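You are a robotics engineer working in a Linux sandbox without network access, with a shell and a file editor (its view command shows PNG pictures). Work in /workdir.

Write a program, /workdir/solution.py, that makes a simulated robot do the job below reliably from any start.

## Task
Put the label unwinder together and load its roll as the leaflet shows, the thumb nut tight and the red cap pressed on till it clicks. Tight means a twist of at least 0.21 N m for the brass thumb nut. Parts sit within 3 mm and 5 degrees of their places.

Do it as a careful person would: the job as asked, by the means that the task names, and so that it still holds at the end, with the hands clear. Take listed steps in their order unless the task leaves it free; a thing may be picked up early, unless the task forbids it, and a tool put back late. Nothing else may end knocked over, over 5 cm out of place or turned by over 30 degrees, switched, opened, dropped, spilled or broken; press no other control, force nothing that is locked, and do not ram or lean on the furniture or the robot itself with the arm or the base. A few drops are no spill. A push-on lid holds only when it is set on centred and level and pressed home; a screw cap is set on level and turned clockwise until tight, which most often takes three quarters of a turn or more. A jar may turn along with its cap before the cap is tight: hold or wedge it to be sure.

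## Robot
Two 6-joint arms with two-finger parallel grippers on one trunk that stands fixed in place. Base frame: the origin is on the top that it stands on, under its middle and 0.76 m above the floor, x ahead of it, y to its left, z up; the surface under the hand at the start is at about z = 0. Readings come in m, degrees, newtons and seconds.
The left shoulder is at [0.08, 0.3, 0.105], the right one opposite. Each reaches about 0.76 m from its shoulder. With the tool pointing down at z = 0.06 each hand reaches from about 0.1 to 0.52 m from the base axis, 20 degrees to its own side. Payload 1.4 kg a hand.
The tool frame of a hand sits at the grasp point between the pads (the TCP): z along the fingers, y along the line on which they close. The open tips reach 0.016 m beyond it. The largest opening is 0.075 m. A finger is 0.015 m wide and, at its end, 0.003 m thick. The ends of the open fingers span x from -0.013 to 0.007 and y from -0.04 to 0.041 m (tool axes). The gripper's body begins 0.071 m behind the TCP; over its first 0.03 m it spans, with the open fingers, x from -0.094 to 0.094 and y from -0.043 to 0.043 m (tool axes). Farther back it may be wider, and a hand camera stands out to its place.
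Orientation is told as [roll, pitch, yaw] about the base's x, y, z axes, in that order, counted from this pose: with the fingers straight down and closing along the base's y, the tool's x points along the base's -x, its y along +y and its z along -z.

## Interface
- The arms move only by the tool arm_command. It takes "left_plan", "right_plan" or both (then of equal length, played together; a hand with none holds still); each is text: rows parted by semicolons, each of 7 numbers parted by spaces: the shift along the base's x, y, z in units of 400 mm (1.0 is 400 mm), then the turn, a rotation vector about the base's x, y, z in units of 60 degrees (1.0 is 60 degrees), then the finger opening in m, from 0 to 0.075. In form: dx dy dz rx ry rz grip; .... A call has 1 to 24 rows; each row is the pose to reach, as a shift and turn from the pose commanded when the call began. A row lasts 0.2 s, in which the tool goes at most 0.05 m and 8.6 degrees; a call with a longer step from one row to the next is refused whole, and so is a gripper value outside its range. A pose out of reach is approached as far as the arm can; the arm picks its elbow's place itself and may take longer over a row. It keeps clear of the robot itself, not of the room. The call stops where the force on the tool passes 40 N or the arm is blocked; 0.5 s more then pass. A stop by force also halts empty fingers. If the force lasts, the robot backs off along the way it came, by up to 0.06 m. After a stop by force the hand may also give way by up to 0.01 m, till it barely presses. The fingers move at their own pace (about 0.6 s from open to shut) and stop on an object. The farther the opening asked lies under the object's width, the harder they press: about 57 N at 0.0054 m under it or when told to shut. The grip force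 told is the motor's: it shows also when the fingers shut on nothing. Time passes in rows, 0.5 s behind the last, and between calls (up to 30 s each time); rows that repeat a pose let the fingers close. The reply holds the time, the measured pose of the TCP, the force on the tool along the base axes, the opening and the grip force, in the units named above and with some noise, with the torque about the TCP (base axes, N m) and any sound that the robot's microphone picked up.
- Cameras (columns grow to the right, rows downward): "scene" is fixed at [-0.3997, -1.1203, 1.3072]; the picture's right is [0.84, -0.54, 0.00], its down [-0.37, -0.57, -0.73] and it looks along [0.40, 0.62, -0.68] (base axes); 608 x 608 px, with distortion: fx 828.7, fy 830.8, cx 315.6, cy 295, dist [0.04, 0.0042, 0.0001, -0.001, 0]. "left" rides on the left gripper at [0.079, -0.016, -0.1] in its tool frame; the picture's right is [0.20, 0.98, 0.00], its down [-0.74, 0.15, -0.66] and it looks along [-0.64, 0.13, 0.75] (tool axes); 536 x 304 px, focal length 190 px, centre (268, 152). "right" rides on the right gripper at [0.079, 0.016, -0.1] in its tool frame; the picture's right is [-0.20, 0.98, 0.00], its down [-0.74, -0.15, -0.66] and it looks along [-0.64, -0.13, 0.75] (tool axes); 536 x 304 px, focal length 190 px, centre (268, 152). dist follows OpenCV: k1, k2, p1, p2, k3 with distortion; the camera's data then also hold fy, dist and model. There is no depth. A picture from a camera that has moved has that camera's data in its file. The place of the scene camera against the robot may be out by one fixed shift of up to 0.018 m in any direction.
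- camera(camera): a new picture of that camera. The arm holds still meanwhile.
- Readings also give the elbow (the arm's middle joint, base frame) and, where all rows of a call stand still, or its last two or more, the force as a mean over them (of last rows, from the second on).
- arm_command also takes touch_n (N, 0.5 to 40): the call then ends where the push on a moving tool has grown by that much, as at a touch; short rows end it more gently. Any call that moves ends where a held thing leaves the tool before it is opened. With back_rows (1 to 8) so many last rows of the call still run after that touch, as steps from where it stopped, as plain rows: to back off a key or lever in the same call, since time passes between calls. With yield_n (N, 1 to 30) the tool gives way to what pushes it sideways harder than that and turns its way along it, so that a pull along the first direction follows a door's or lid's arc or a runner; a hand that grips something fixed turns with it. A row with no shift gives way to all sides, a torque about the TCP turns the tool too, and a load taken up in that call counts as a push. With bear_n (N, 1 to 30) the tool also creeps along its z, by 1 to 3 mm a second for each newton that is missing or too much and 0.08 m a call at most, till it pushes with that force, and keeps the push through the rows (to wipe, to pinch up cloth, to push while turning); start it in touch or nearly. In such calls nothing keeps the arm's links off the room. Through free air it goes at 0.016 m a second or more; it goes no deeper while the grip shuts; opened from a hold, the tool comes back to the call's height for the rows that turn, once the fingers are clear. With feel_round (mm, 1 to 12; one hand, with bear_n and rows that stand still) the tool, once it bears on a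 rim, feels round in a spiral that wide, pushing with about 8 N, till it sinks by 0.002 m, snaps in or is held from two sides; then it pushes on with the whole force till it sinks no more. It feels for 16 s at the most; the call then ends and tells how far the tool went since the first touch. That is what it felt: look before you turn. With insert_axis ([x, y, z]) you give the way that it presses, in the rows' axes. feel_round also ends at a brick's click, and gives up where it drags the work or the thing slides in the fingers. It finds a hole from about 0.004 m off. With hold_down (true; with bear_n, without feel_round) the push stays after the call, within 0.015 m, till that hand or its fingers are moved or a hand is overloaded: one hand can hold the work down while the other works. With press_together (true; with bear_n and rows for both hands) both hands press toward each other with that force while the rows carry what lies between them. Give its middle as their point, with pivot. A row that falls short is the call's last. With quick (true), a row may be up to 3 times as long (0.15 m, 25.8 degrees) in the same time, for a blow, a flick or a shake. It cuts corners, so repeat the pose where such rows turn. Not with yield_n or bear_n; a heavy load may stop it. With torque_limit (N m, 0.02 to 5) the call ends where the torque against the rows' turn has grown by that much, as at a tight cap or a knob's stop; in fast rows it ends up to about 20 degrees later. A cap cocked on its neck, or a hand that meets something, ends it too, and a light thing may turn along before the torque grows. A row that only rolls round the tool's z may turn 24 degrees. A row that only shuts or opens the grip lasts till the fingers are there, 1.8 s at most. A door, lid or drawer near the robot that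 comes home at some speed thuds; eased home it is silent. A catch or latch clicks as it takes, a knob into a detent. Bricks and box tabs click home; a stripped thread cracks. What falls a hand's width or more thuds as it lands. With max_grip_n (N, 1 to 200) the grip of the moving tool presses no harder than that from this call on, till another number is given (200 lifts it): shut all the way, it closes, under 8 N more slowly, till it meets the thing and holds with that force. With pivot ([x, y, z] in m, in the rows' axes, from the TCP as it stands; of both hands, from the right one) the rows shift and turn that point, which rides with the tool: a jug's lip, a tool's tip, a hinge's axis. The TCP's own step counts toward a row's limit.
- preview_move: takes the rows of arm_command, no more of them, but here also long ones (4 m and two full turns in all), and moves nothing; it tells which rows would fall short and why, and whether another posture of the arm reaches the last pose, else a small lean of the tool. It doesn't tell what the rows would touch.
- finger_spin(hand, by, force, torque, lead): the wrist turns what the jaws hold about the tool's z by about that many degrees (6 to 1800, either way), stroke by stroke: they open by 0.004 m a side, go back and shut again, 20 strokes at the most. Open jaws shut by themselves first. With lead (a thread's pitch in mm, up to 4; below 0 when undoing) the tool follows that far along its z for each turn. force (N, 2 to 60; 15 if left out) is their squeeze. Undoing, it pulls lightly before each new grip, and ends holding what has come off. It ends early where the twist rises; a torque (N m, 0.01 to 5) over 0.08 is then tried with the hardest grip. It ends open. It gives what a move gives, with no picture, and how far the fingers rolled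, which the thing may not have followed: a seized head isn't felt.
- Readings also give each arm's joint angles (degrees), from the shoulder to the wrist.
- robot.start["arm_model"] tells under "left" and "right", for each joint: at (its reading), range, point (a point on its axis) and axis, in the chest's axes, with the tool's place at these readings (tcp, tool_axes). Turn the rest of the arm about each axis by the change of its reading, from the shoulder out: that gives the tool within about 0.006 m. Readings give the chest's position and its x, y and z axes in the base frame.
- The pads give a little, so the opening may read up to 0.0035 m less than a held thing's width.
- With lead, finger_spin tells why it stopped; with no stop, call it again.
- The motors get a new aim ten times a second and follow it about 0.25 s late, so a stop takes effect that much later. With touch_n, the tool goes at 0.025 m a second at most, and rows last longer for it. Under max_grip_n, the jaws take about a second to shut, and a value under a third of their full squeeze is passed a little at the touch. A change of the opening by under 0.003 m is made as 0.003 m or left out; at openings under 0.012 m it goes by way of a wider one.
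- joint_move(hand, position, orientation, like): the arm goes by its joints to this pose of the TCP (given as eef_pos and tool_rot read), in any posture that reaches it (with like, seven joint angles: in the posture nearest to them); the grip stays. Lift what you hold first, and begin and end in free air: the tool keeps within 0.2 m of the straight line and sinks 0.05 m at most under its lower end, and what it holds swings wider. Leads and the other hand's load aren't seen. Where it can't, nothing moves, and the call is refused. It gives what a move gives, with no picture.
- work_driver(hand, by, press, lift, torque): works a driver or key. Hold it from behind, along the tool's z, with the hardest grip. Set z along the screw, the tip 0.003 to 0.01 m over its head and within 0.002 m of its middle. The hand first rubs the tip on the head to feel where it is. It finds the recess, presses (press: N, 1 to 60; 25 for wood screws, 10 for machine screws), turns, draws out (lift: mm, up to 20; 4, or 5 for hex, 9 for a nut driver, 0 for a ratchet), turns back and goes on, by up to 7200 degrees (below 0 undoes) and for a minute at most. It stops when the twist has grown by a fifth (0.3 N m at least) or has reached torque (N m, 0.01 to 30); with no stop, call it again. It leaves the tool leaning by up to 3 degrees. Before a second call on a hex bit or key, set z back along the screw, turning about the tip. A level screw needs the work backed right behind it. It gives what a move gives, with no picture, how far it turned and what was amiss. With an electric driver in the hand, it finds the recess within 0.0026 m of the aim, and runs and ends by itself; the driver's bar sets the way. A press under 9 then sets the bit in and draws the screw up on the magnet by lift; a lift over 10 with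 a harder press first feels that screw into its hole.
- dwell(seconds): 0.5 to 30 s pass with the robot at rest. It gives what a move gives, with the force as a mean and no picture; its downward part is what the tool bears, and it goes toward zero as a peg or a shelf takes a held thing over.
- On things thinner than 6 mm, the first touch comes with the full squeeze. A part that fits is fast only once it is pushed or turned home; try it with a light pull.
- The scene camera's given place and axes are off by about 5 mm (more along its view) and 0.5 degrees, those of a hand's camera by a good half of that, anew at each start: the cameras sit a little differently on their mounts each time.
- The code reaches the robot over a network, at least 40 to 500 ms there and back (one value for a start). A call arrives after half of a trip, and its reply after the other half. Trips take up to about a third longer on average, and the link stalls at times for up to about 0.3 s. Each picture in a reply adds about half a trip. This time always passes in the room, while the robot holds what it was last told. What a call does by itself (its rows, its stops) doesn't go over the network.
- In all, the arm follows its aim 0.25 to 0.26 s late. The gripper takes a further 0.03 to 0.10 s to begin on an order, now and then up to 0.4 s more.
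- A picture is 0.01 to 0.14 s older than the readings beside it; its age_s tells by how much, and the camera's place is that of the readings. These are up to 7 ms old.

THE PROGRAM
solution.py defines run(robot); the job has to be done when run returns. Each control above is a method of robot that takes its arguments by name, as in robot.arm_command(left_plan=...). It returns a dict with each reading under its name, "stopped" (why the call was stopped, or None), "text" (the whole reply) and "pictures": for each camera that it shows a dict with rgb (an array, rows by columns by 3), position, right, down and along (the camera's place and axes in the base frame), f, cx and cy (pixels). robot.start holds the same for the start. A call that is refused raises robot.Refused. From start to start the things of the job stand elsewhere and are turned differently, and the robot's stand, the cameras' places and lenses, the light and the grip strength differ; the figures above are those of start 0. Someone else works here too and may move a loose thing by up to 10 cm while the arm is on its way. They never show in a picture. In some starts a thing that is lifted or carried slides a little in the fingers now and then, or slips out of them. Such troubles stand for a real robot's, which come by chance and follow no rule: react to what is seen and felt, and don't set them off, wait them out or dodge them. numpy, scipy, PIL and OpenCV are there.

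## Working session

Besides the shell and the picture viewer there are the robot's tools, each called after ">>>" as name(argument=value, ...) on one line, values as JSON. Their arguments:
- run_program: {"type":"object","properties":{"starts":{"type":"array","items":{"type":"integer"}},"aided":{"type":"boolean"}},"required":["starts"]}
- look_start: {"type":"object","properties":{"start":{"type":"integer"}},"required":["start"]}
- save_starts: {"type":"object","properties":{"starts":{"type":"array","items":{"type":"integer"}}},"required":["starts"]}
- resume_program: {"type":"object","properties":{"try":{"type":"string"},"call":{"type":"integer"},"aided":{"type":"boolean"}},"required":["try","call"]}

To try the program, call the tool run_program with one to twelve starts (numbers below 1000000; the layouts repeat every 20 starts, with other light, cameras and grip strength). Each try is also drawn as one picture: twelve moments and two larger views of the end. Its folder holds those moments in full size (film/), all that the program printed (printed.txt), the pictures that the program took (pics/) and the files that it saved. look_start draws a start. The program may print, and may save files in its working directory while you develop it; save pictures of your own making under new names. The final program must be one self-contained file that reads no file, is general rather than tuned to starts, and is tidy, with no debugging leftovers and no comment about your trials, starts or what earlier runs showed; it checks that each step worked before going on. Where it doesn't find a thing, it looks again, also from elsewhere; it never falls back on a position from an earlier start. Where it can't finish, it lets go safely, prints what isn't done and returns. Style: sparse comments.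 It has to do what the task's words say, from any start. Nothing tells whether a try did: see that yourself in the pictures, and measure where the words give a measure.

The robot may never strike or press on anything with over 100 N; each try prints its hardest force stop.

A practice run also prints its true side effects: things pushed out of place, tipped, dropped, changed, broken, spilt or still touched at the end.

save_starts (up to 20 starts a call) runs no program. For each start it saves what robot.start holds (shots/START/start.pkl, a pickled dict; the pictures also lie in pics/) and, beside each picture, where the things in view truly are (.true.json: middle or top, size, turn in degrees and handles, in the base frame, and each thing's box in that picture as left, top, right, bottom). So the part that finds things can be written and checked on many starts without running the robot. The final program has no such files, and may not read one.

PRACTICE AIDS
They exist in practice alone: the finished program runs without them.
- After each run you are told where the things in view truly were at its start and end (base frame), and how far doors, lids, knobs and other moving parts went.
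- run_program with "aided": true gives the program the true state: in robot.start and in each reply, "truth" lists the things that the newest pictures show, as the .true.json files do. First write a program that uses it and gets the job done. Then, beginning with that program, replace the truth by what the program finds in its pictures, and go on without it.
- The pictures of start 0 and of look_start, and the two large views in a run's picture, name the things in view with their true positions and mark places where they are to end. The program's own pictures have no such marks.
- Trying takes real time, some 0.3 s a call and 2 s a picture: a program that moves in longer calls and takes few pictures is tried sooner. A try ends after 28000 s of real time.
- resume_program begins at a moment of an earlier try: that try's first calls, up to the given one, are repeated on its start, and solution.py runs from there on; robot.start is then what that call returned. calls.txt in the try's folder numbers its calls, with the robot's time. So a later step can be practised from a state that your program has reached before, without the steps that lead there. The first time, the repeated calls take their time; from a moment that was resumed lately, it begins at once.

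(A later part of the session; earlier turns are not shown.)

```bash
cd /workdir/dev; cat a_core.py
```

```text
"""Assembles the label unwinder: collar, blue flange, roll, orange flange, thumb nut, roller, cap.

The arms' readings are off by degrees, so every hand picture feeds one filter that tracks the joint
errors, the camera mounts and the places of all things from their edges.
"""
from collections import namedtuple
from contextlib import suppress
from itertools import islice, product

import cv2
import numpy as np
from scipy.ndimage import gaussian_filter1d, maximum_filter
from scipy.spatial import ConvexHull
from scipy.spatial.transform import Rotation

MM = 0.001
DEG = np.pi / 180
UP = np.array([0.0, 0.0, 1.0])
JOINTS = [0, 1, 3, 4, 5, 6]
GRIP_POINT, FINGERTIP = np.array([-1, 0, 8]) * MM, 15 * MM

PLATE_HALF = np.array([0.1, 0.06])
PLATE_TOP = 0.014
TRAY_FLOOR = 0.004
TRAY_RIM = 0.019
SPINDLE = np.array([-0.035, 0.0, 0.107])
POST = np.array([0.0688, -0.0204, 0.087])
FOOT_TOP = 0.026
# The hands keep in front of this slope between the trays, where the leaflet leans.
LEAFLET_X, LEAFLET_SLOPE = 0.4, 0.73
# This far to the side of the parts they keep above the signs.
SIGN_DISTANCE, SIGN_HEIGHT = 0.085, 0.065


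class Setback(Exception):
    """A step that did not work."""


def rot(vector):
    return cv2.Rodrigues(np.asarray(vector, float))[0]


def rotvec(matrix):
    return Rotation.from_matrix(matrix).as_rotvec()


def frame(position=(0, 0, 0), axes=None):
    pose = np.eye(4)
    pose[:3, 3] = position
    if axes is not None:
        pose[:3, :3] = axes
    return pose


def inverse(pose):
    return frame(-pose[:3, 3] @ pose[:3, :3], pose[:3, :3].T)


def apply(pose, points):
    return np.asarray(points) @ pose[:3, :3].T + pose[:3, 3]


def about(point, vector):
    axes = rot(vector)
    return frame(point - axes @ point, axes)


def unit(vectors):
    return vectors / (np.linalg.norm(vectors, axis=-1, keepdims=True) + 1e-12)


def heading(angle):
    return np.array([np.cos(angle), np.sin(angle), 0.0])


def wrap(angle):
    return (angle + np.pi) % (2 * np.pi) - np.pi


def tool_axes(yaw, lean=0.0, roll=0.0):
    """Fingers down, their tips leaning towards the heading yaw."""
    return rot(UP * yaw) @ rot([0, -lean, 0]) @ rot([roll, 0, 0]) @ np.diag([-1.0, 1.0, -1.0])


class Belief:
    """One Gaussian over all that is estimated."""

    def __init__(self):
        self.mean = np.zeros(0)
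        self.cov = np.zeros((0, 0))

    def add(self, sigma, mean=0.0):
        old, new = len(self.mean), len(sigma)
        self.mean = np.pad(self.mean, (0, new))
        self.cov = np.pad(self.cov, (0, new))
        index = np.arange(old, old + new)
        self.reset(index, mean, sigma)
        return index

    def reset(self, index, mean, sigma):
        self.mean[index] = mean
        self.cov[index, :] = 0
        self.cov[:, index] = 0
        self.cov[index, index] = np.square(sigma)

    def loosen(self, index, sigma):
        self.cov[index, index] += np.square(sigma)

    def fade(self, index, keep, sigma):
        self.mean[index] *= keep
        self.cov[index, :] *= keep[:, None]
        self.cov[:, index] *= keep
        self.loosen(index, sigma * np.sqrt(1 - keep ** 2))

    def sigma(self, index):
        return np.sqrt(self.cov[index, index])


class Chain:
    """The arm's nominal kinematics."""

    def __init__(self, start, side):
        model = start["arm_model"][side]
        chest = frame(start["chest position"], np.array(start["chest axes"], float).T)
        self.zero = np.array(model["at"])[JOINTS] * DEG
        self.limits = np.array(model["range"])[JOINTS] * DEG
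        self.points = apply(chest, np.array(model["point"])[JOINTS])
        self.axes = unit(np.array(model["axis"])[JOINTS] @ chest[:3, :3].T)
        self.tool = chest @ frame(model["tcp"], rot(rotvec(np.array(model["tool_axes"]).T)))
        self.root = self.points[0] * [1, 1, 0]

    def forward(self, angles):
        pose, points, axes = np.eye(4), [], []
        for point, axis, change in zip(self.points, self.axes, angles - self.zero):
            points.append(apply(pose, point))
            axes.append(pose[:3, :3] @ axis)
            pose = pose @ about(point, axis * change)
        return pose @ self.tool, np.array(points), np.array(axes)

    def polar(self, position):
        offset = position[:2] - self.root[:2]
        return np.hypot(*offset), np.arctan2(offset[1], offset[0])

    def solve(self, goal, margin=3 * DEG):
        """Joint angles for the pose, and whether they reach it with that margin to the joints' limits."""
        bearing = self.polar(goal[:3, 3])[1]
        yaw = np.arctan2(-goal[0, 1], goal[1, 1])
        angles = np.array([bearing * self.axes[0, 2], 0.3, 1.4, 1.3, np.pi / 2, wrap(yaw - bearing) * self.axes[5, 2]])
        low, high = self.limits[:, 0] + margin, self.limits[:, 1] - margin
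        low[2] = 20 * DEG
        for _ in range(10):
            pose, points, axes = self.forward(angles)
            error = np.r_[goal[:3, 3] - pose[:3, 3], rotvec(goal[:3, :3] @ pose[:3, :3].T)]
            if np.abs(error).max() < 5e-4:
                return angles, True
            jacobian = np.vstack([np.cross(axes, pose[:3, 3] - points).T, axes.T])
            step = np.linalg.solve(jacobian.T @ jacobian + 1e-6 * np.eye(6), jacobian.T @ error)
            angles = np.clip(angles + step / max(1.0, np.abs(step).max() / 0.5), low, high)
        return angles, False


class Posture:
    """A read tool pose with the joint axes about which its errors act."""

    def __init__(self, chain, angles, read):
        self.angles, self.read = angles, read
        _, self.points, self.axes = chain.forward(angles)
        weight_at = apply(read, [-0.04, 0, -0.12])
        self.levers = np.sum(self.axes * np.cross(weight_at - self.points, -UP), axis=1)


class ArmErrors:
    """The arm's stand, joint offsets, sag under gravity and play, and the camera's mount."""

    PLAY = np.array([0.1, 0.06, 0.05, 0.06, 0.06, 0.1]) * DEG

    def __init__(self, belief, side):
        self.belief = belief
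        sign = 1.0 if side == "right" else -1.0
        along = [-0.6431, -0.133 * sign, 0.7542]
        right = [-0.2026 * sign, 0.9793, 0.0]
        axes = rot(rotvec(np.array([right, np.cross(along, right), along]).T))
        self.nominal_mount = frame([0.0786 + 0.0004 * sign, 0.0162 * sign, -0.1004], axes)
        self.offset = belief.add(np.array([0.4, 0.6, 0.5, 2.2, 1.5, 2.0]) * DEG,
                                 np.array([0, 0.4, 0, 0.5, 0, 0]) * DEG)
        self.sag = belief.add(np.array([0, 1, 1, 5, 3, 0]) * DEG, np.array([0, 0.6, 0.3, 2, 0, 0]) * DEG)
        self.play = belief.add(self.PLAY)
        self.mount = belief.add([1.6 * MM] * 3 + [0.3 * DEG] * 3)
        self.stand = belief.add([15 * MM, 5 * MM, 2 * MM, 0.3 * DEG, 0.3 * DEG], [0, 0, 0, 0, -0.5 * DEG])
        self.index = np.r_[self.offset, self.sag, self.play, self.mount, self.stand]
        self.last_angles = None

    def moved_to(self, angles):
        if self.last_angles is not None:
            keep = 0.9 * np.exp(-np.abs(angles - self.last_angles) / (10 * DEG))
            self.belief.fade(self.play, keep, self.PLAY)
        self.last_angles = angles

    def tool(self, posture, x):
        pose = frame(x[self.stand[:3]]) @ about(posture.points[0], np.r_[x[self.stand[3:]], 0])
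        errors = x[self.offset] + x[self.play] + x[self.sag] * posture.levers
        for point, axis, error in zip(posture.points, posture.axes, errors):
            pose = pose @ about(point, axis * error)
        return pose @ posture.read

    def camera(self, x):
        """The camera in the tool frame."""
        shift, turn = x[self.mount[:3]], x[self.mount[3:]]
        return frame(self.nominal_mount[:3, 3] + shift, rot(turn) @ self.nominal_mount[:3, :3])
```

```bash
cd /workdir/dev; cat b_vision.py
```

```text
class Outline:
    """Points on a thing's edges. Polarity 1 is brighter inside, -1 darker inside, 0 either."""

    def __init__(self):
        self.pieces = []

    def add(self, points, tangents, polarity=0, bias=0.2):
        count = len(points)
        self.pieces.append((points, unit(np.broadcast_to(tangents, (count, 3))), np.full(count, polarity),
                            np.full(count, bias), np.full(count, len(self.pieces))))

    def line(self, start, end, step=2 * MM, **kind):
        start, end = np.asarray(start, float), np.asarray(end, float)
        count = max(2, int(np.linalg.norm(end - start) / step))
        self.add(start + np.outer((np.arange(count) + 0.5) / count, end - start), end - start, **kind)

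    def arc(self, centre, radius, middle=0.0, half=np.pi, **kind):
        count = int(np.clip(2 * half * radius / (1.5 * MM), 10, 72))
        angles = middle + half * (2 * (np.arange(count) + 0.5) / count - 1)
        radial = np.c_[np.cos(angles), np.sin(angles), np.zeros(count)]
        self.add(centre + radius * radial, np.cross(UP, radial), **kind)

    def cylinder(self, radius, low, high, eye):
        facing = np.arctan2(eye[1], eye[0])
        half = np.arccos(min(1.0, radius / max(np.hypot(*eye[:2]), 1e-6)))
        near_end, far_end = (high * UP, low * UP) if eye[2] > low else (low * UP, high * UP)
        side_shows = high - low > 5 * MM or (high - low) * np.hypot(*unit(eye)[:2]) > 2.7 * MM
        if abs(unit(eye - near_end)[2]) > 0.15 and not low < eye[2] < high:
            self.arc(near_end, radius, facing + np.pi, np.pi - half)
        if half > 0.3:
            self.arc(near_end, radius, facing, half, bias=0.4 if side_shows else 0.8)
        if half > 0.3 and side_shows:
            self.arc(far_end, radius, facing, half, bias=0.4)
            margin = min(2 * MM, (high - low) / 4)
            for sign in (1, -1):
                side = radius * heading(facing + sign * half)
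                self.line(side + (low + margin) * UP, side + (high - margin) * UP, bias=0.3)

    def arrays(self):
        return [np.concatenate(column) for column in zip(*self.pieces)]


class Thing:
    """A rigid thing that lies in the room, sits on another thing or is held by a hand."""

    centre = np.zeros(3)

    def __init__(self, belief, name):
        self.belief, self.name = belief, name
        self.index = belief.add(np.zeros(6))
        self.parent, self.anchor, self.may_have_fallen = None, None, False
        self.lost, self.only_seen_from, self.seen_by = True, None, set()

    def put(self, anchor, shift, tilt=0.0, spin=0.0, parent=None):
        self.parent, self.anchor = parent, anchor
        self.lost, self.only_seen_from, self.seen_by = False, None, set()
        self.belief.reset(self.index, 0.0, self.sigmas(shift, [tilt, tilt, spin]))

    def sigmas(self, shift, turn):
        """Its variables' share of the uncertainties along and about its parent's axes."""
        return np.sqrt(np.square([np.broadcast_to(shift, 3), turn]) @ np.square(self.anchor[:3, :3])).ravel()

    def guess(self, motion):
        """The estimate with this thing moved so in its parent's frame."""
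        x = self.belief.mean.copy()
        change = inverse(self.anchor) @ motion @ self.local(x)
        x[self.index] = np.r_[change[:3, 3], rotvec(change[:3, :3])]
        return x

    def lose(self, place):
        self.put(frame(place * [1, 1, 0]), 0.0)
        self.lost = True

    def local(self, x):
        return self.anchor @ frame(x[self.index[:3]], rot(x[self.index[3:]]))

    def pose(self, x=None):
        x = self.belief.mean if x is None else x
        return self.local(x) if self.parent is None else self.parent.pose(x) @ self.local(x)

    def position(self):
        return self.pose()[:3, 3]

    def middle(self):
        return apply(self.pose(), self.centre)

    def confirmed(self, hand=None):
        return not self.lost and (hand.side in self.seen_by if hand else bool(self.seen_by))

    def variables(self):
        return np.r_[self.index, self.parent.index] if isinstance(self.parent, Thing) else self.index


class Part(Thing):
    """Coaxial cylinders (radius, bottom, top), the widest first, with the origin in the middle of the underside."""

    def __init__(self, belief, name, sections, bore, tint, seat, tilts=(), gripped=0, blind=False):
        super().__init__(belief, name)
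        self.tint, self.seat, self.tilts, self.bore, self.blind = tint, seat, tilts, bore * MM, blind
        self.sections = np.array(sections) * MM
        self.solids = [(np.zeros(2), *section) for section in self.sections]
        self.radius, self.height = self.sections[0, 0], self.sections[:, 2].max()
        self.centre, self.reversible = self.height / 2 * UP, len(sections) == 1
        self.width, self.grip_bottom = 2 * self.sections[gripped, 0], self.sections[gripped, 1] if gripped else 0.0
        self.home, self.taken_from = None, None

    def attitudes(self, spacing):
        """The ways in which it can rest, upright first. From one to the next its ends shift by the spacing."""
        ways, step = [np.eye(3)], spacing / max(self.height / 2, 0.7 * self.radius)
        for tilt in self.tilts:
            span = step if tilt == 180 else np.pi if tilt == 90 and self.reversible else 2 * np.pi
            ways += [rot(UP * yaw) @ rot([0, tilt * DEG, 0]) for yaw in np.arange(0, span, step)]
        return ways

    def spot(self, pose=None):
        """The point under its middle that is level with its lowest point."""
        pose = self.pose() if pose is None else pose
        rise, sections = pose[2, 2], self.sections
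        lowest = (sections[:, 1:] * rise - sections[:, :1] * np.sqrt(max(0.0, 1 - rise ** 2))).min()
        return np.r_[apply(pose, self.centre)[:2], pose[2, 3] + lowest]

    def span(self, tool):
        """Its extent between the fingers of a tool at that pose."""
        along = abs(self.pose()[:3, 2] @ tool[:3, 1])
        ends, rims = self.sections[:, 1:] * along, self.sections[:, :1] * np.sqrt(max(0.0, 1 - along ** 2))
        return (ends + rims).max() - (ends - rims).min() if along > 0.6 else self.width

    def foot(self):
        """Where its underside is if it stands straight."""
        return self.middle() - self.centre

    def resting(self, spot, axes):
        return frame(spot - self.spot(frame(axes=axes)), axes)

    def upright(self):
        return self.pose()[2, 2] > 0.7

    def looks_right(self, colour, bleached=False):
        """Whether the colours' ratios of red and of blue to green fit the part, perhaps bleached by glare."""
        ratios = np.log((colour[..., [0, 2]] + 5) / (colour[..., [1]] + 5))
        low, high = np.array(self.tint).T
        if bleached:
            low, high = np.minimum(low, -0.1), np.maximum(high, 0.1)
        return ((ratios > low) & (ratios < high)).all(axis=-1)

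    def outline(self, eye):
        outline = Outline()
        for section in self.sections:
            outline.cylinder(*section, eye)
        steepness = unit(eye - self.centre)[2]
        if steepness < -0.35 or (steepness > 0.35 and not self.blind):
            outline.arc(self.height * (steepness > 0) * UP, self.bore, polarity=-np.sign(steepness), bias=0.4)
        return outline


class Base(Thing):
    solids = [(SPINDLE[:2], 3.8 * MM, PLATE_TOP, SPINDLE[2]),
              (POST[:2], 8 * MM, PLATE_TOP, FOOT_TOP),
              (POST[:2], 2.8 * MM, FOOT_TOP, POST[2])]
    corners = np.c_[PLATE_HALF * [[-1, -1], [1, -1], [1, 1], [-1, 1]], np.full(4, PLATE_TOP)]

    def outline(self, eye):
        outline = Outline()
        for start, end in zip(self.corners, np.roll(self.corners, -1, axis=0)):
            side_shows = (eye - start) @ np.cross(end - start, UP) > 0
            outline.line(start, end, step=3 * MM, polarity=1, bias=0.4 if side_shows else 0.12)
        return outline

    def at(self, peg, height):
        return apply(self.pose(), np.r_[peg[:2], height])

    def distance(self, points):
        """How far the points lie outside the plate."""
        outside = np.abs(apply(inverse(self.pose()), points)[..., :2]) - PLATE_HALF
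        return np.linalg.norm(np.maximum(outside, 0), axis=-1)

    def gap_to_plate(self, points):
        local = apply(inverse(self.pose()), points)
        return np.maximum((np.abs(local[:, :2]) - PLATE_HALF).max(axis=1), local[:, 2] - PLATE_TOP)


FINGER = np.array([[x, y, z] for x, z, thick in [(-7, 12, 2), (5, 12, 2), (8, 5, 3), (-15, 1, 3), (9, -25, 9),
                                                 (10, -66, 25), (-62, -66, 25)] for y in (0, thick)]) * MM
FINGER_FACES = ConvexHull(FINGER).equations


def behind_cylinder(points, eye, axis, radius, low, high):
    """Whether the sight lines from the points to the eye pass through an upright cylinder."""
    ray = eye - points
    rise = np.where(np.abs(ray[:, 2]) < 1e-9, 1e-9, ray[:, 2])
    ends = np.sort(np.c_[low - points[:, 2], high - points[:, 2]] / rise[:, None], axis=1)
    first, last = np.maximum(ends[:, 0], 0), np.minimum(ends[:, 1], 1)
    offset = points[:, :2] - axis
    nearest = np.clip(-np.sum(offset * ray[:, :2], axis=1) / np.sum(ray[:, :2] ** 2, axis=1), first, last)
    return (first < last) & (np.linalg.norm(offset + nearest[:, None] * ray[:, :2], axis=1) < radius)


def behind_fingers(points, eye, opening, margin):
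    """The same for the two fingers, in the tool frame."""
    hidden = np.zeros(len(points), bool)
    for sign in (1, -1):
        start, end = (np.atleast_2d(p) * [1, sign, 1] - [0, opening / 2, 0] for p in (points, eye))
        out_start, out_end = (p @ FINGER_FACES[:, :3].T + FINGER_FACES[:, 3] - margin for p in (start, end))
        cross = out_start / (out_start - out_end + 1e-12)
        enter = np.where(out_start > 0, np.where(out_end > 0, 2, cross), 0).max(axis=1)
        leave = np.where(out_end > 0, cross, 1).min(axis=1)
        hidden |= enter < leave
    return hidden


class Shot:
    """A hand camera's picture with the readings that go with it."""

    BODY_ROW = 228

    def __init__(self, picture, hand):
        self.hand, self.opening, self.of_interest = hand, hand.opening, 1.0
        self.rgb = np.asarray(picture["rgb"], np.float32)
        self.focal, self.centre = picture["f"], np.array([picture["cx"], picture["cy"]], float)
        axes = rot(rotvec(np.array([picture[key] for key in ("right", "down", "along")]).T))
        read = frame(picture["position"], axes) @ inverse(hand.errors.nominal_mount)
        self.posture = Posture(hand.chain, hand.angles, read)

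    def camera(self, x):
        return self.hand.errors.tool(self.posture, x) @ self.hand.errors.camera(x)

    def view(self, thing, x):
        """The thing's pose in the camera's frame."""
        if thing.parent is self.hand:
            return inverse(self.hand.errors.camera(x)) @ thing.local(x)
        return inverse(self.camera(x)) @ thing.pose(x)

    def pixels(self, points):
        return points[..., :2] / np.maximum(points[..., 2:], 1e-3) * self.focal + self.centre

    def sample(self, pixels, image=None):
        grid = (pixels - 0.5).astype(np.float32)
        return cv2.remap(self.rgb if image is None else image, grid[..., 0], grid[..., 1], cv2.INTER_LINEAR,
                         borderMode=cv2.BORDER_REPLICATE)

    def clear(self, points, x, margin=2 * MM):
        """Whether points in the camera's frame are in the picture and not behind the hand."""
        pixels = self.pixels(points)
        inside = (points[:, 2] > 0.02) & (pixels > 2.5).all(axis=1) & (pixels[:, 0] < self.rgb.shape[1] - 2.5)
        mount = self.hand.errors.camera(x)
        return inside & (pixels[:, 1] < self.BODY_ROW) & ~behind_fingers(
            apply(mount, points), mount[:3, 3], self.opening, margin)

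    def covers(self, point, x):
        return self.clear(apply(inverse(self.camera(x)), [point]), x)[0]

    def find_edges(self, pixels, normals, polarity, reach):
        """Offsets along the normals to the likeliest edges, and their strengths."""
        step = 0.5
        along = np.arange(-np.ceil(reach) - 2, np.ceil(reach) + 2.1, step)
        grid = pixels[:, None] + along[:, None] * normals[:, None]
        sideways = normals[:, None, ::-1] * [-1, 1]
        profile = sum(self.sample(grid + k * sideways) for k in (-1, 0, 1)) / 3
        slope = gaussian_filter1d(profile, 1.3, axis=1, order=1, mode="nearest") / step
        strength = np.where(polarity[:, None] == 0, np.sqrt(np.mean(slope ** 2, axis=2)),
                            -polarity[:, None] * slope.mean(axis=2))
        middle = strength[:, 1:-1]
        peak = (middle >= strength[:, :-2]) & (middle > strength[:, 2:]) & (np.abs(along[1:-1]) <= reach + 0.5)
        rating = np.where(peak, middle * np.exp(-(along[1:-1] / reach) ** 2), 0)
        rows, best = np.arange(len(pixels)), rating.argmax(axis=1) + 1
        before, top, after = (strength[rows, best + k] for k in (-1, 0, 1))
        offset = along[best] + step * np.clip((before - after) / (2 * (before - 2 * top + after) - 1e-9), -1, 1)
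        return offset, np.where(rating.max(axis=1) > 0, top, 0)


class Trace:
    """A thing's visible edge points in one picture and where the picture has them."""

    def __init__(self, shot, thing, others, x, reach):
        self.shot, self.thing = shot, thing
        view = shot.view(thing, x)
        columns = thing.outline(inverse(view)[:3, 3]).arrays()
        points = apply(view, columns[0])
        seen = shot.clear(points, x, -0.7 * MM if thing.parent is shot.hand else 2 * MM)
        for other in others:
            to_other = inverse(shot.view(other, x))
            grow = -0.3 * MM if thing in (other, other.parent) else 1.2 * MM
            for axis, radius, low, high in other.solids:
                seen &= ~behind_cylinder(apply(to_other, points), to_other[:3, 3], axis, radius + grow,
                                         low + 0.2 * MM, high - 0.2 * MM)
        self.share = seen.mean()
        self.points, tangents, polarity, self.bias, self.group = (column[seen] for column in columns)
        pixels = shot.pixels(points[seen])
        direction = unit(shot.pixels(apply(view, self.points + tangents * 1e-4)) - pixels)
        self.normals = direction[:, ::-1] * [-1, 1]
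        offset, self.strength = (shot.find_edges(pixels, self.normals, polarity, reach) if seen.any()
                                 else np.zeros((2, 0)))
        self.found = pixels + offset[:, None] * self.normals

    def misses(self, x):
        pixels = self.shot.pixels(apply(self.shot.view(self.thing, x), self.points))
        return np.sum((self.found - pixels) * self.normals, axis=1)

    def support(self, x):
        """The share of the visible points that lie on an edge."""
        good = (np.abs(self.misses(x)) < 0.9) & (self.strength > 2)
        return good.mean() if len(good) >= 12 else 0.0

    def normal_equations(self, x, index, reach):
        misses = self.misses(x)
        jacobian = np.zeros((len(misses), len(index)))
        for column, variable in enumerate(index):
            nudged = x.copy()
            nudged[variable] += 1e-6
            jacobian[:, column] = (misses - self.misses(nudged)) / 1e-6
        variance = 0.3 ** 2 + (2.5 / np.maximum(self.strength, 0.1)) ** 2 + (reach / 8) ** 2
        weight = (self.strength > 1.5) / variance / (1 + (misses / max(0.6, reach / 3)) ** 2)
        table = np.c_[jacobian, misses]
        moments = table.T @ (table * weight[:, None])
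        for group in np.unique(self.group):
            # All points of one edge share an unknown bias, which is taken out here.
            rows = self.group == group
            total = weight[rows] @ table[rows]
            moments -= np.outer(total, total) / (weight[rows].sum() + 1 / self.bias[rows][0] ** 2)
        return moments[:-1, :-1], moments[:-1, -1]


class Fit:
    """The update of the belief that fits a thing's outline to a picture."""

    def __init__(self, belief, shot, thing, others, reach, guess=None):
        self.belief = belief
        index = np.r_[shot.hand.errors.index, thing.variables()]
        prior, x = belief.cov[np.ix_(index, index)], belief.mean if guess is None else guess
        reaches = [reach]
        while reaches[-1] > 1.6:
            reaches.append(max(1.5, reaches[-1] * 0.65))
        for reach in reaches + [1.5]:
            self.trace = Trace(shot, thing, others, x, reach)
            for _ in range(2):
                information, pull = self.trace.normal_equations(x, index, reach)
                pull = pull + information @ (x - belief.mean)[index]
                shrink = np.linalg.inv(np.eye(len(index)) + information @ prior)
                x = belief.mean + belief.cov[:, index] @ shrink @ pull
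        self.x = x
        self.cov = belief.cov - belief.cov[:, index] @ shrink @ information @ belief.cov[index]
        self.surprise = float(np.sqrt(max(0.0, (shrink @ pull) @ prior @ (shrink @ pull))))
        self.support, self.share = self.trace.support(x), self.trace.share

    def accept(self):
        self.belief.mean, self.belief.cov = self.x.copy(), (self.cov + self.cov.T) / 2
```

```bash
cd /workdir/dev; cat c_find.py d_hand.py
```

```text
def ground_points(shot, height, step):
    """Where the sight lines of a grid of pixels meet a level plane."""
    camera = shot.camera(shot.hand.errors.belief.mean)
    columns, rows = np.meshgrid(np.arange(2, shot.rgb.shape[1] - 2, step), np.arange(2, shot.BODY_ROW, step))
    rays = np.c_[(np.c_[columns.ravel(), rows.ravel()] - shot.centre) / shot.focal, np.ones(columns.size)]
    rays = rays @ camera[:3, :3].T
    rays = rays[unit(rays)[:, 2] < -0.3]
    return camera[:3, 3] + rays * (height - camera[2, 3]) / rays[:, 2:]


def spun(points, angles):
    """The points turned about z by each of the angles."""
    cos, sin = np.cos(angles)[:, None], np.sin(angles)[:, None]
    x, y, z = points.T
    return np.stack([cos * x - sin * y, sin * x + cos * y, z + 0 * cos], axis=-1).astype(np.float32)


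def peaks(scores, places, apart, count):
    chosen, scores = [], scores.copy()
    while len(chosen) < count and len(scores) and scores.max() > 0:
        chosen.append(scores.argmax())
        scores[np.linalg.norm(places - places[chosen[-1]], axis=1) < apart] = 0
    return chosen


def open_view(shot):
    """A picture that is 1 where the room shows and 0 on the hand."""
    rows, columns = np.mgrid[0:shot.rgb.shape[0]:2, 0:shot.rgb.shape[1]:2] + 1.0
    rays = np.c_[(np.c_[columns.ravel(), rows.ravel()] - shot.centre) / shot.focal, np.ones(rows.size)]
    clear = shot.clear(rays * 0.3, shot.hand.errors.belief.mean).reshape(rows.shape)
    return cv2.resize(clear.astype(np.float32), shot.rgb.shape[1::-1], interpolation=cv2.INTER_NEAREST)


def plate_candidates(shot, count=4):
    """Poses at which a bright rectangle of the plate's size stands out from the top."""
    to_camera = inverse(shot.camera(shot.hand.errors.belief.mean)).astype(np.float32)
    grey, view = cv2.GaussianBlur(np.log(shot.rgb.mean(axis=2) + 10), (0, 0), 1.5), open_view(shot)
    places = ground_points(shot, PLATE_TOP, 5)
    places = places[np.linalg.norm(places - inverse(to_camera)[:3, 3], axis=1) < 0.6].astype(np.float32)
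    rim = np.array([[x, y, 0] for x in np.linspace(-0.8, 0.8, 6) for y in (-1, 1)]
                   + [[x, y, 0] for x in (-1, 1) for y in np.linspace(-0.7, 0.7, 4)]) * np.r_[PLATE_HALF, 0]
    outward = np.where(np.abs(rim) >= np.r_[PLATE_HALF, 1] - 1e-6, np.sign(rim), 0) * 9 * MM
    yaws, scores = np.arange(0, 180, 6) * DEG, []
    for inner, outer in zip(spun(rim - outward, yaws), spun(rim + outward, yaws)):
        inner, outer = (shot.pixels(apply(to_camera, places[:, None] + ring)) for ring in (inner, outer))
        seen = shot.sample(inner, view) * shot.sample(outer, view)
        step = np.clip((shot.sample(inner, grey) - shot.sample(outer, grey)) / 0.6, -1, 1)
        scores.append((np.where(seen > 0.5, step - 0.3, 0)).mean(axis=1))
    scores = np.array(scores)
    return [frame(places[i] * [1, 1, 0], rot(UP * yaws[scores[:, i].argmax()]))
            for i in peaks(scores.max(axis=0), places, 0.04, count)]


def edge_tensor(shot):
    """Per pixel, how clearly an edge runs there, as the cosine and sine of twice its normal's angle."""
    smooth = cv2.GaussianBlur(np.log(shot.rgb + 25), (0, 0), 0.9)
    across, down = (cv2.Sobel(smooth, cv2.CV_32F, *order) / 8 for order in ((1, 0), (0, 1)))
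    xx, yy, xy = (cv2.GaussianBlur(term.mean(axis=2), (0, 0), 0.6)
                  for term in (across * across, down * down, across * down))
    return np.dstack([xx - yy, 2 * xy]) / (xx + yy + 0.025 ** 2)[..., None]


def face_ring(part, steepness):
    """Points on the face that shows from this steeply along the axis, or else half way along the part."""
    inner = part.sections[1, 0] if len(part.sections) > 1 else part.bore * 1.15
    height = np.interp(steepness, [-0.35, 0.35], part.sections[0, 1:])
    return np.array([(part.radius + inner) / 2 * heading(angle) + height * UP for angle in np.arange(8) * np.pi / 4])


def template(part, eye):
    """Forty points on the edges that show from the eye, and as many a little further along these edges."""
    points, tangents = part.outline(eye).arrays()[:2]
    seen = ~np.any([behind_cylinder(points, eye, axis, radius - 0.3 * MM, low + 0.2 * MM, high - 0.2 * MM)
                    for axis, radius, low, high in part.solids], axis=0)
    chosen = np.flatnonzero(seen)[np.linspace(0, seen.sum() - 1, 40).astype(int)]
    return points[chosen], (points + tangents * MM)[chosen]


def part_scores(shot, part, spots, attitudes):
    """How well the part's outline and colour show at each spot, for each attitude as seen from along x."""
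    def project(batch, offsets):
        facing = np.arctan2(eye[1] - batch[:, 1], eye[0] - batch[:, 0])
        return shot.pixels(apply(to_camera, batch[:, None] + spun(offsets, facing)))

    def rate(batch, pose):
        local_eye = apply(inverse(pose), [np.median(level_gap(batch, eye)), 0, eye[2] - batch[0, 2]])
        steepness = 0.0 if part.reversible and pose[2, 2] < 0.7 else unit(local_eye)[2]
        score, ring = np.zeros(len(batch)), project(batch, apply(pose, face_ring(part, steepness)))
        shows = shot.sample(ring, view) > 0.5
        colour = (shot.sample(ring) * shows[..., None]).sum(axis=1) / np.maximum(shows.sum(axis=1), 1)[:, None]
        likely = part.looks_right(colour, bleached=True) & (shows.sum(axis=1) >= 4)
        if not likely.any():
            return score
        batch, colour = batch[likely], colour[likely]
        pixels, ahead = (project(batch, apply(pose, points)) for points in template(part, local_eye))
        u, v = np.moveaxis(unit(ahead - pixels), -1, 0)
        edges = shot.sample(pixels, tensor)
        match = (edges[..., 0] * (v * v - u * u) - edges[..., 1] * 2 * u * v) * shot.sample(pixels, view)
        score[likely] = match.mean(axis=1) * np.where(part.looks_right(colour), 1, 0.85)
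        if abs(steepness) > 0.35:
            middle = shot.sample(project(batch, apply(pose, [part.height * (steepness > 0) * UP])))[:, 0]
            darkness = np.clip(2 * (1 - (middle.mean(axis=1) + 5) / (colour.mean(axis=1) + 5)), 0, 1)
            score[likely] *= 1 - 0.4 * (darkness if part.blind and steepness > 0 else 1 - darkness)
        return score

    camera = shot.camera(shot.hand.errors.belief.mean)
    to_camera, eye = inverse(camera).astype(np.float32), camera[:3, 3]
    view, tensor = open_view(shot) * shot.of_interest, edge_tensor(shot)
    batches = np.array_split(spots.astype(np.float32), len(spots) // 8000 + 1)
    return np.array([np.concatenate([rate(batch, part.resting(np.zeros(3), axes)) for batch in batches])
                     for axes in attitudes])


def facing(shot, spot):
    eye = shot.camera(shot.hand.errors.belief.mean)[:3, 3]
    return rot(UP * np.arctan2(*(eye - spot)[1::-1]))


def part_candidates(shot, part, spots, attitudes, count=3):
    """The poses at which the part shows best, each with a score."""
    if len(spots):
        scores = part_scores(shot, part, spots, attitudes)
        for i in peaks(scores.max(axis=0), spots, part.radius, count):
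            yield scores[:, i].max(), part.resting(spots[i], facing(shot, spots[i]) @ attitudes[scores[:, i].argmax()])


def best_poses(shots, part, spot, attitudes):
    """For each attitude, the pose near the spot at which the part shows best in all pictures, with its score."""
    grid = np.moveaxis(np.mgrid[-7:8, -7:8, -6:7], 0, -1) * MM + spot
    spots, total = grid.reshape(-1, 3), 0.0
    for shot in shots:
        scores = part_scores(shot, part, spots, facing(shot, spot).T @ attitudes).reshape(-1, *grid.shape[:3])
        total = total + (scores + maximum_filter(scores, (1, 3, 3, 3))).reshape(len(attitudes), -1) / 2 / len(shots)
    return [(scores.max(), part.resting(spots[scores.argmax()], axes)) for scores, axes in zip(total, attitudes)]


def posts_show(shot, pose):
    """How clearly the spindle and the post's foot stand out from a plate at this pose."""
    x = shot.hand.errors.belief.mean
    view, total = inverse(shot.camera(x)) @ pose, 0.0
    for axis, radius, heights in [(SPINDLE[:2], 4 * MM, (0.02, 0.05)), (POST[:2], 8 * MM, (0.016, 0.024))]:
        side = unit(np.cross(inverse(view)[:3, 3] - np.r_[axis, 0], UP)) * (radius + 4 * MM)
        points = apply(view, [[np.r_[axis, z] + k * side for k in (-1, 0, 1)] for z in np.linspace(*heights, 6)])
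        grey = np.log(shot.sample(shot.pixels(points)).mean(axis=2) + 10)
        seen = shot.clear(points.reshape(-1, 3), x).reshape(-1, 3).all(axis=1)
        total += np.mean(np.clip(np.abs(grey[:, ::2] - grey[:, 1:2]).min(axis=1), 0, 0.3) * seen)
    return total


def busyness(shot, spots, radius):
    """How many edges show on the top round each of the spots; 1 where it cannot be seen."""
    disc = np.array([[x, y, 0] for x in np.linspace(-1, 1, 31) for y in np.linspace(-1, 1, 31) if np.hypot(x, y) <= 1])
    pixels = shot.pixels(apply(inverse(shot.camera(shot.hand.errors.belief.mean)), spots[:, None] + disc * radius))
    edges = np.linalg.norm(shot.sample(pixels, edge_tensor(shot)), axis=-1) > 0.6
    shows = shot.sample(pixels, open_view(shot)) > 0.5
    return np.where(shows.mean(axis=1) > 0.6, (edges & shows).sum(axis=1) / (shows.sum(axis=1) + 1), 1.0)


def changes(shot, earlier, part):
    """A picture that is 1 at the part's first place and where an earlier shot from the same pose looks different."""
    x, top = shot.hand.errors.belief.mean, ground_points(shot, 0.01, 40)
    warp = cv2.findHomography(*(each.pixels(apply(inverse(each.camera(x)), top)) for each in (earlier, shot)))[0]
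    aligned = cv2.warpPerspective(earlier.rgb, warp, shot.rgb.shape[1::-1], borderMode=cv2.BORDER_REPLICATE)
    now, *befores = (cv2.GaussianBlur(np.log(rgb + 25), (0, 0), 0.9) for rgb in (shot.rgb, aligned, earlier.rgb))
    now -= np.median(now - befores[0], axis=(0, 1))
    excess = np.min([np.maximum(now - cv2.dilate(before, None), cv2.erode(before, None) - now).max(axis=2)
                     for before in befores], axis=0)
    mask, home = (excess > 0.1).astype(np.float32), apply(inverse(shot.camera(x)), part.home + part.centre)
    if home[2] > 0.05:
        radius = shot.focal * np.hypot(part.radius, part.height / 2) / home[2]
        cv2.circle(mask, shot.pixels(home).astype(int).tolist(), int(radius), 1, cv2.FILLED)
    return cv2.dilate(mask, cv2.getStructuringElement(cv2.MORPH_ELLIPSE, (11, 11)))


def between(start, end, share):
    turn = rotvec(end[:3, :3] @ start[:3, :3].T)
    return frame(start[:3, 3] + share * (end[:3, 3] - start[:3, 3]), rot(share * turn) @ start[:3, :3])


def gap(start, end):
    """The distance and the angle between two poses."""
    return np.linalg.norm(end[:3, 3] - start[:3, 3]), np.linalg.norm(rotvec(end[:3, :3] @ start[:3, :3].T))


def level_gap(first, second):
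    return np.linalg.norm((first - second)[..., :2], axis=-1)


def raised(pose, height):
    return frame(UP * height) @ pose


def above(pose, rise):
    """The pose on the way up from a tool pose; a steep lean is eased as it goes."""
    lean = np.arctan2(-pose[2, 0], -pose[2, 2])
    eased = (np.clip(lean, 0, 25 * DEG) - lean) * np.interp(rise, [0.025, 0.12], [0, 1])
    return raised(pose, rise) @ frame(axes=rot([0, -eased, 0]))


def leeway(pose):
    """How high above the pose the hand is free to turn and travel."""
    return 0.06 if gap(above(pose, 0.12), pose)[1] < 6 * DEG else 0.12


class Hand:
    """One arm. Poses given to it are true poses; it works out the readings that go with them."""

    OPEN = 0.075
    HEIGHT = 0.15

    def __init__(self, robot, belief, side):
        self.robot, self.belief, self.side = robot, belief, side
        self.chain, self.errors = Chain(robot.start, side), ArmErrors(belief, side)
        self.grip, self.held, self.sounds, self.album = self.OPEN, None, "", []
        self.rest = self.polar_pose(0.18, -50 * DEG if side == "right" else 0.0, 0.175, 9 * DEG)
        self.note(robot.start)

    def reading(self, name):
        return np.array(self.reply[f"{self.side}_{name}"], float)

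    def note(self, reply):
        """Takes in a reply. Returns why the call was stopped, or None."""
        self.reply = reply
        self.angles, self.opening = self.reading("joint angles")[JOINTS] * DEG, float(self.reading("opening"))
        axes = Rotation.from_euler("xyz", self.reading("tool_rot"), degrees=True).as_matrix() @ tool_axes(0)
        self.posture = Posture(self.chain, self.angles, frame(self.reading("eef_pos"), axes))
        self.errors.moved_to(self.angles)
        self.sounds += f" {reply.get('heard') or ''}"
        if self.held and self.opening < min(self.held.width, self.held.span(self.pose())) - 6 * MM:
            part, self.held = self.held, None
            part.lose(part.position())
            raise Setback(f"the {part.name} slipped out of the fingers")
        return reply.get("stopped")

    def shoot(self):
        shot = Shot(self.robot.camera(camera=self.side)["pictures"][self.side], self)
        self.posture = shot.posture
        return shot

    def pose(self, x=None):
        return self.errors.tool(self.posture, self.belief.mean if x is None else x)

    def reading_for(self, goal):
        read = goal @ inverse(self.pose()) @ self.posture.read
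        distance, angle = gap(self.posture.read, read)
        if distance > 0.01 or angle > 2 * DEG:
            for _ in range(2):
                posture = Posture(self.chain, self.chain.solve(read, 0.0)[0], read)
                read = goal @ inverse(self.errors.tool(posture, self.belief.mean)) @ read
        return read

    def reaches(self, goal):
        """Whether the joints allow the pose, clear of the shoulder and of the mast between the arms."""
        read = self.reading_for(goal)
        angles, solved = self.chain.solve(read, 4 * DEG)
        joints = self.chain.forward(angles)[1]
        forearm = np.vstack([np.linspace(*joints[2:4], 10), joints[4:]])
        camera = (read @ self.errors.nominal_mount)[:3, 3] - self.chain.root
        radius, bearing = self.chain.polar(read[:3, 3])
        sideways, nearest = abs(read[:3, 1] @ heading(bearing)), np.interp(read[2, 3], [0.05, 0.14], [0.134, 0.105])
        return (solved and level_gap(forearm, 0).min() > 0.09
                and np.hypot(np.hypot(*camera[:2]), max(camera[2] - 0.105, 0)) > 0.096
                and radius > np.interp(sideways, [0.68, 0.87], [0.1, nearest]))

    def lean(self):
        """The lean at which the held part is upright."""
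        upright = self.held.local(self.belief.mean)[:3, 2]
        return np.arctan2(-upright[0], -upright[2])

    def height(self):
        """The height at which the hand and what it holds pass over spindle and post."""
        if not self.held:
            return self.HEIGHT
        ends = apply(self.held.local(self.belief.mean), [0 * UP, self.held.height * UP])
        return max(self.HEIGHT, 0.128 + ends[:, 2].max())

    def carrying_lean(self):
        return self.lean() if 0 < self.lean() < 36 * DEG else 0.0

    def holds_aslant(self):
        return (tool_axes(0, self.carrying_lean()) @ self.held.local(self.belief.mean)[:3, 2])[2] < np.cos(10 * DEG)

    def command(self, reads, **options):
        now = self.posture.read
        rows = [np.r_[(read[:3, 3] - now[:3, 3]) / 0.4, rotvec(read[:3, :3] @ now[:3, :3].T) / (60 * DEG), self.grip]
                for read in reads]
        plan = "; ".join(" ".join(f"{value:.5f}" for value in row) for row in rows)
        return self.note(self.robot.arm_command(**{f"{self.side}_plan": plan}, **options))

    def follow(self, goals, step=0.035, **options):
        """Goes through the poses in straight lines. Returns why it was stopped, or None."""
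        corners, stopped = [self.reading_for(goal) for goal in goals], None
        while corners and not stopped:
            rows, last = [], self.posture.read
            while corners and len(rows) < 24:
                distance, angle = gap(last, corners[0])
                count = max(1, int(np.ceil(max(distance / step, angle / (8 * DEG)))))
                new = [between(last, corners[0], (i + 1) / count) for i in range(count)]
                if len(rows) + count <= 24:
                    last = corners.pop(0)
                rows = (rows + new)[:24]
            stopped = self.command(rows, **options)
        return stopped

    def go(self, goal, tolerance=2 * MM, **options):
        for count in range(3):
            stopped = self.follow([goal], **options)
            distance, angle = gap(self.pose(), goal)
            if stopped or (count > 0 and distance > 0.01):
                raise Setback(f"the {self.side} arm was held up")
            if distance < tolerance and angle < 0.7 * DEG:
                break

    def rise(self, height, step=0.02):
        return self.follow([raised(self.pose(), height)], step)

    def sink(self, depth):
        """Goes straight down. The soft arm falls behind where it meets something; then it returns False."""
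        start, asked = self.pose()[2, 3], 0.0
        while start - self.pose()[2, 3] < depth - 0.7 * MM:
            sunk = start - self.pose()[2, 3]
            step = np.clip(depth - sunk, 1.5 * MM, 7.5 * MM)
            if asked - sunk > 6 * MM or self.rise(-step, 4 * MM):
                return False
            asked += step
        return True

    def press(self, force, rows, **options):
        down = (self.posture.read @ inverse(self.pose()))[:3, :3] @ -UP
        self.command([self.posture.read] * rows, bear_n=force, insert_axis=[float(v) for v in down], **options)

    def set_grip(self, opening, **options):
        self.grip = float(np.clip(opening, 0, self.OPEN))
        self.command([self.posture.read] * 4, **options)

    def close_on(self, span, force):
        """Shuts the fingers. Returns whether they stopped on something that wide."""
        self.set_grip(0, max_grip_n=force)
        return -4 * MM < self.opening - span < 1.4 * MM

    def twist(self):
        """The mean torque against a clockwise turn of the tool."""
        self.note(self.robot.dwell(seconds=1.0))
        return -self.reading("wrist_torque") @ self.posture.read[:3, 2]

    def polar_pose(self, radius, bearing, height, lean, swivel=0.0):
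        return frame(self.chain.root + radius * heading(bearing) + height * UP, tool_axes(bearing + swivel, lean))

    def aloft(self, radius, bearing):
        radius = np.clip(radius, 0.17, 0.46)
        if not self.held:
            return self.polar_pose(radius, bearing, 0.175, np.interp(radius, [0.2, 0.46], [9, 26]) * DEG)
        lean = max(self.carrying_lean(), np.interp(radius, [0.27, 0.46], [2, 22]) * DEG)
        return self.polar_pose(radius, bearing, self.height(), lean)

    def vantage(self, radius, bearing, least_lean=0.0, swivel=0.0):
        """A pose to look down from, clear of all that stands on the top."""
        radius, least_lean = np.clip(radius, 0.12, 0.36), self.carrying_lean() if self.held else least_lean
        poses = (self.polar_pose(radius, bearing, self.height(), least_lean + more * DEG, swivel)
                 for more in range(0, 30, 4))
        return next(filter(self.reaches, poses), self.aloft(radius, bearing))

    def route(self, goal):
        """Up, in towards the shoulder, round and out again."""
        start, high = self.pose(), self.height() - (0.008 if self.held else 0.015)
        (radius, bearing), (end_radius, end_bearing) = (self.chain.polar(pose[:3, 3]) for pose in (start, goal))
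        if min(start[2, 3], goal[2, 3]) > high and gap(start, goal)[0] < 0.12:
            return [goal]
        path = [self.aloft(radius, bearing)] if start[2, 3] < (high if self.held else 0.16) else []
        turn = end_bearing - bearing
        if abs(turn) > 20 * DEG:
            inner = min(max(radius, end_radius), 0.27)
            path += [self.aloft(inner, b) for b in np.linspace(bearing, end_bearing, int(abs(turn) / 0.4) + 2)]
        if goal[2, 3] < high:
            path.append(self.aloft(end_radius, end_bearing))
        return path + [goal]

    def travel(self, goal):
        stopped = self.follow(self.route(goal), 0.025 if self.held else 0.035)
        if stopped:
            raise Setback(f"the {self.side} arm was stopped on its way: {stopped}")
        distance, angle = gap(self.pose(), goal)
        if distance > 5 * MM or angle > 1.5 * DEG:
            self.follow([goal])
```

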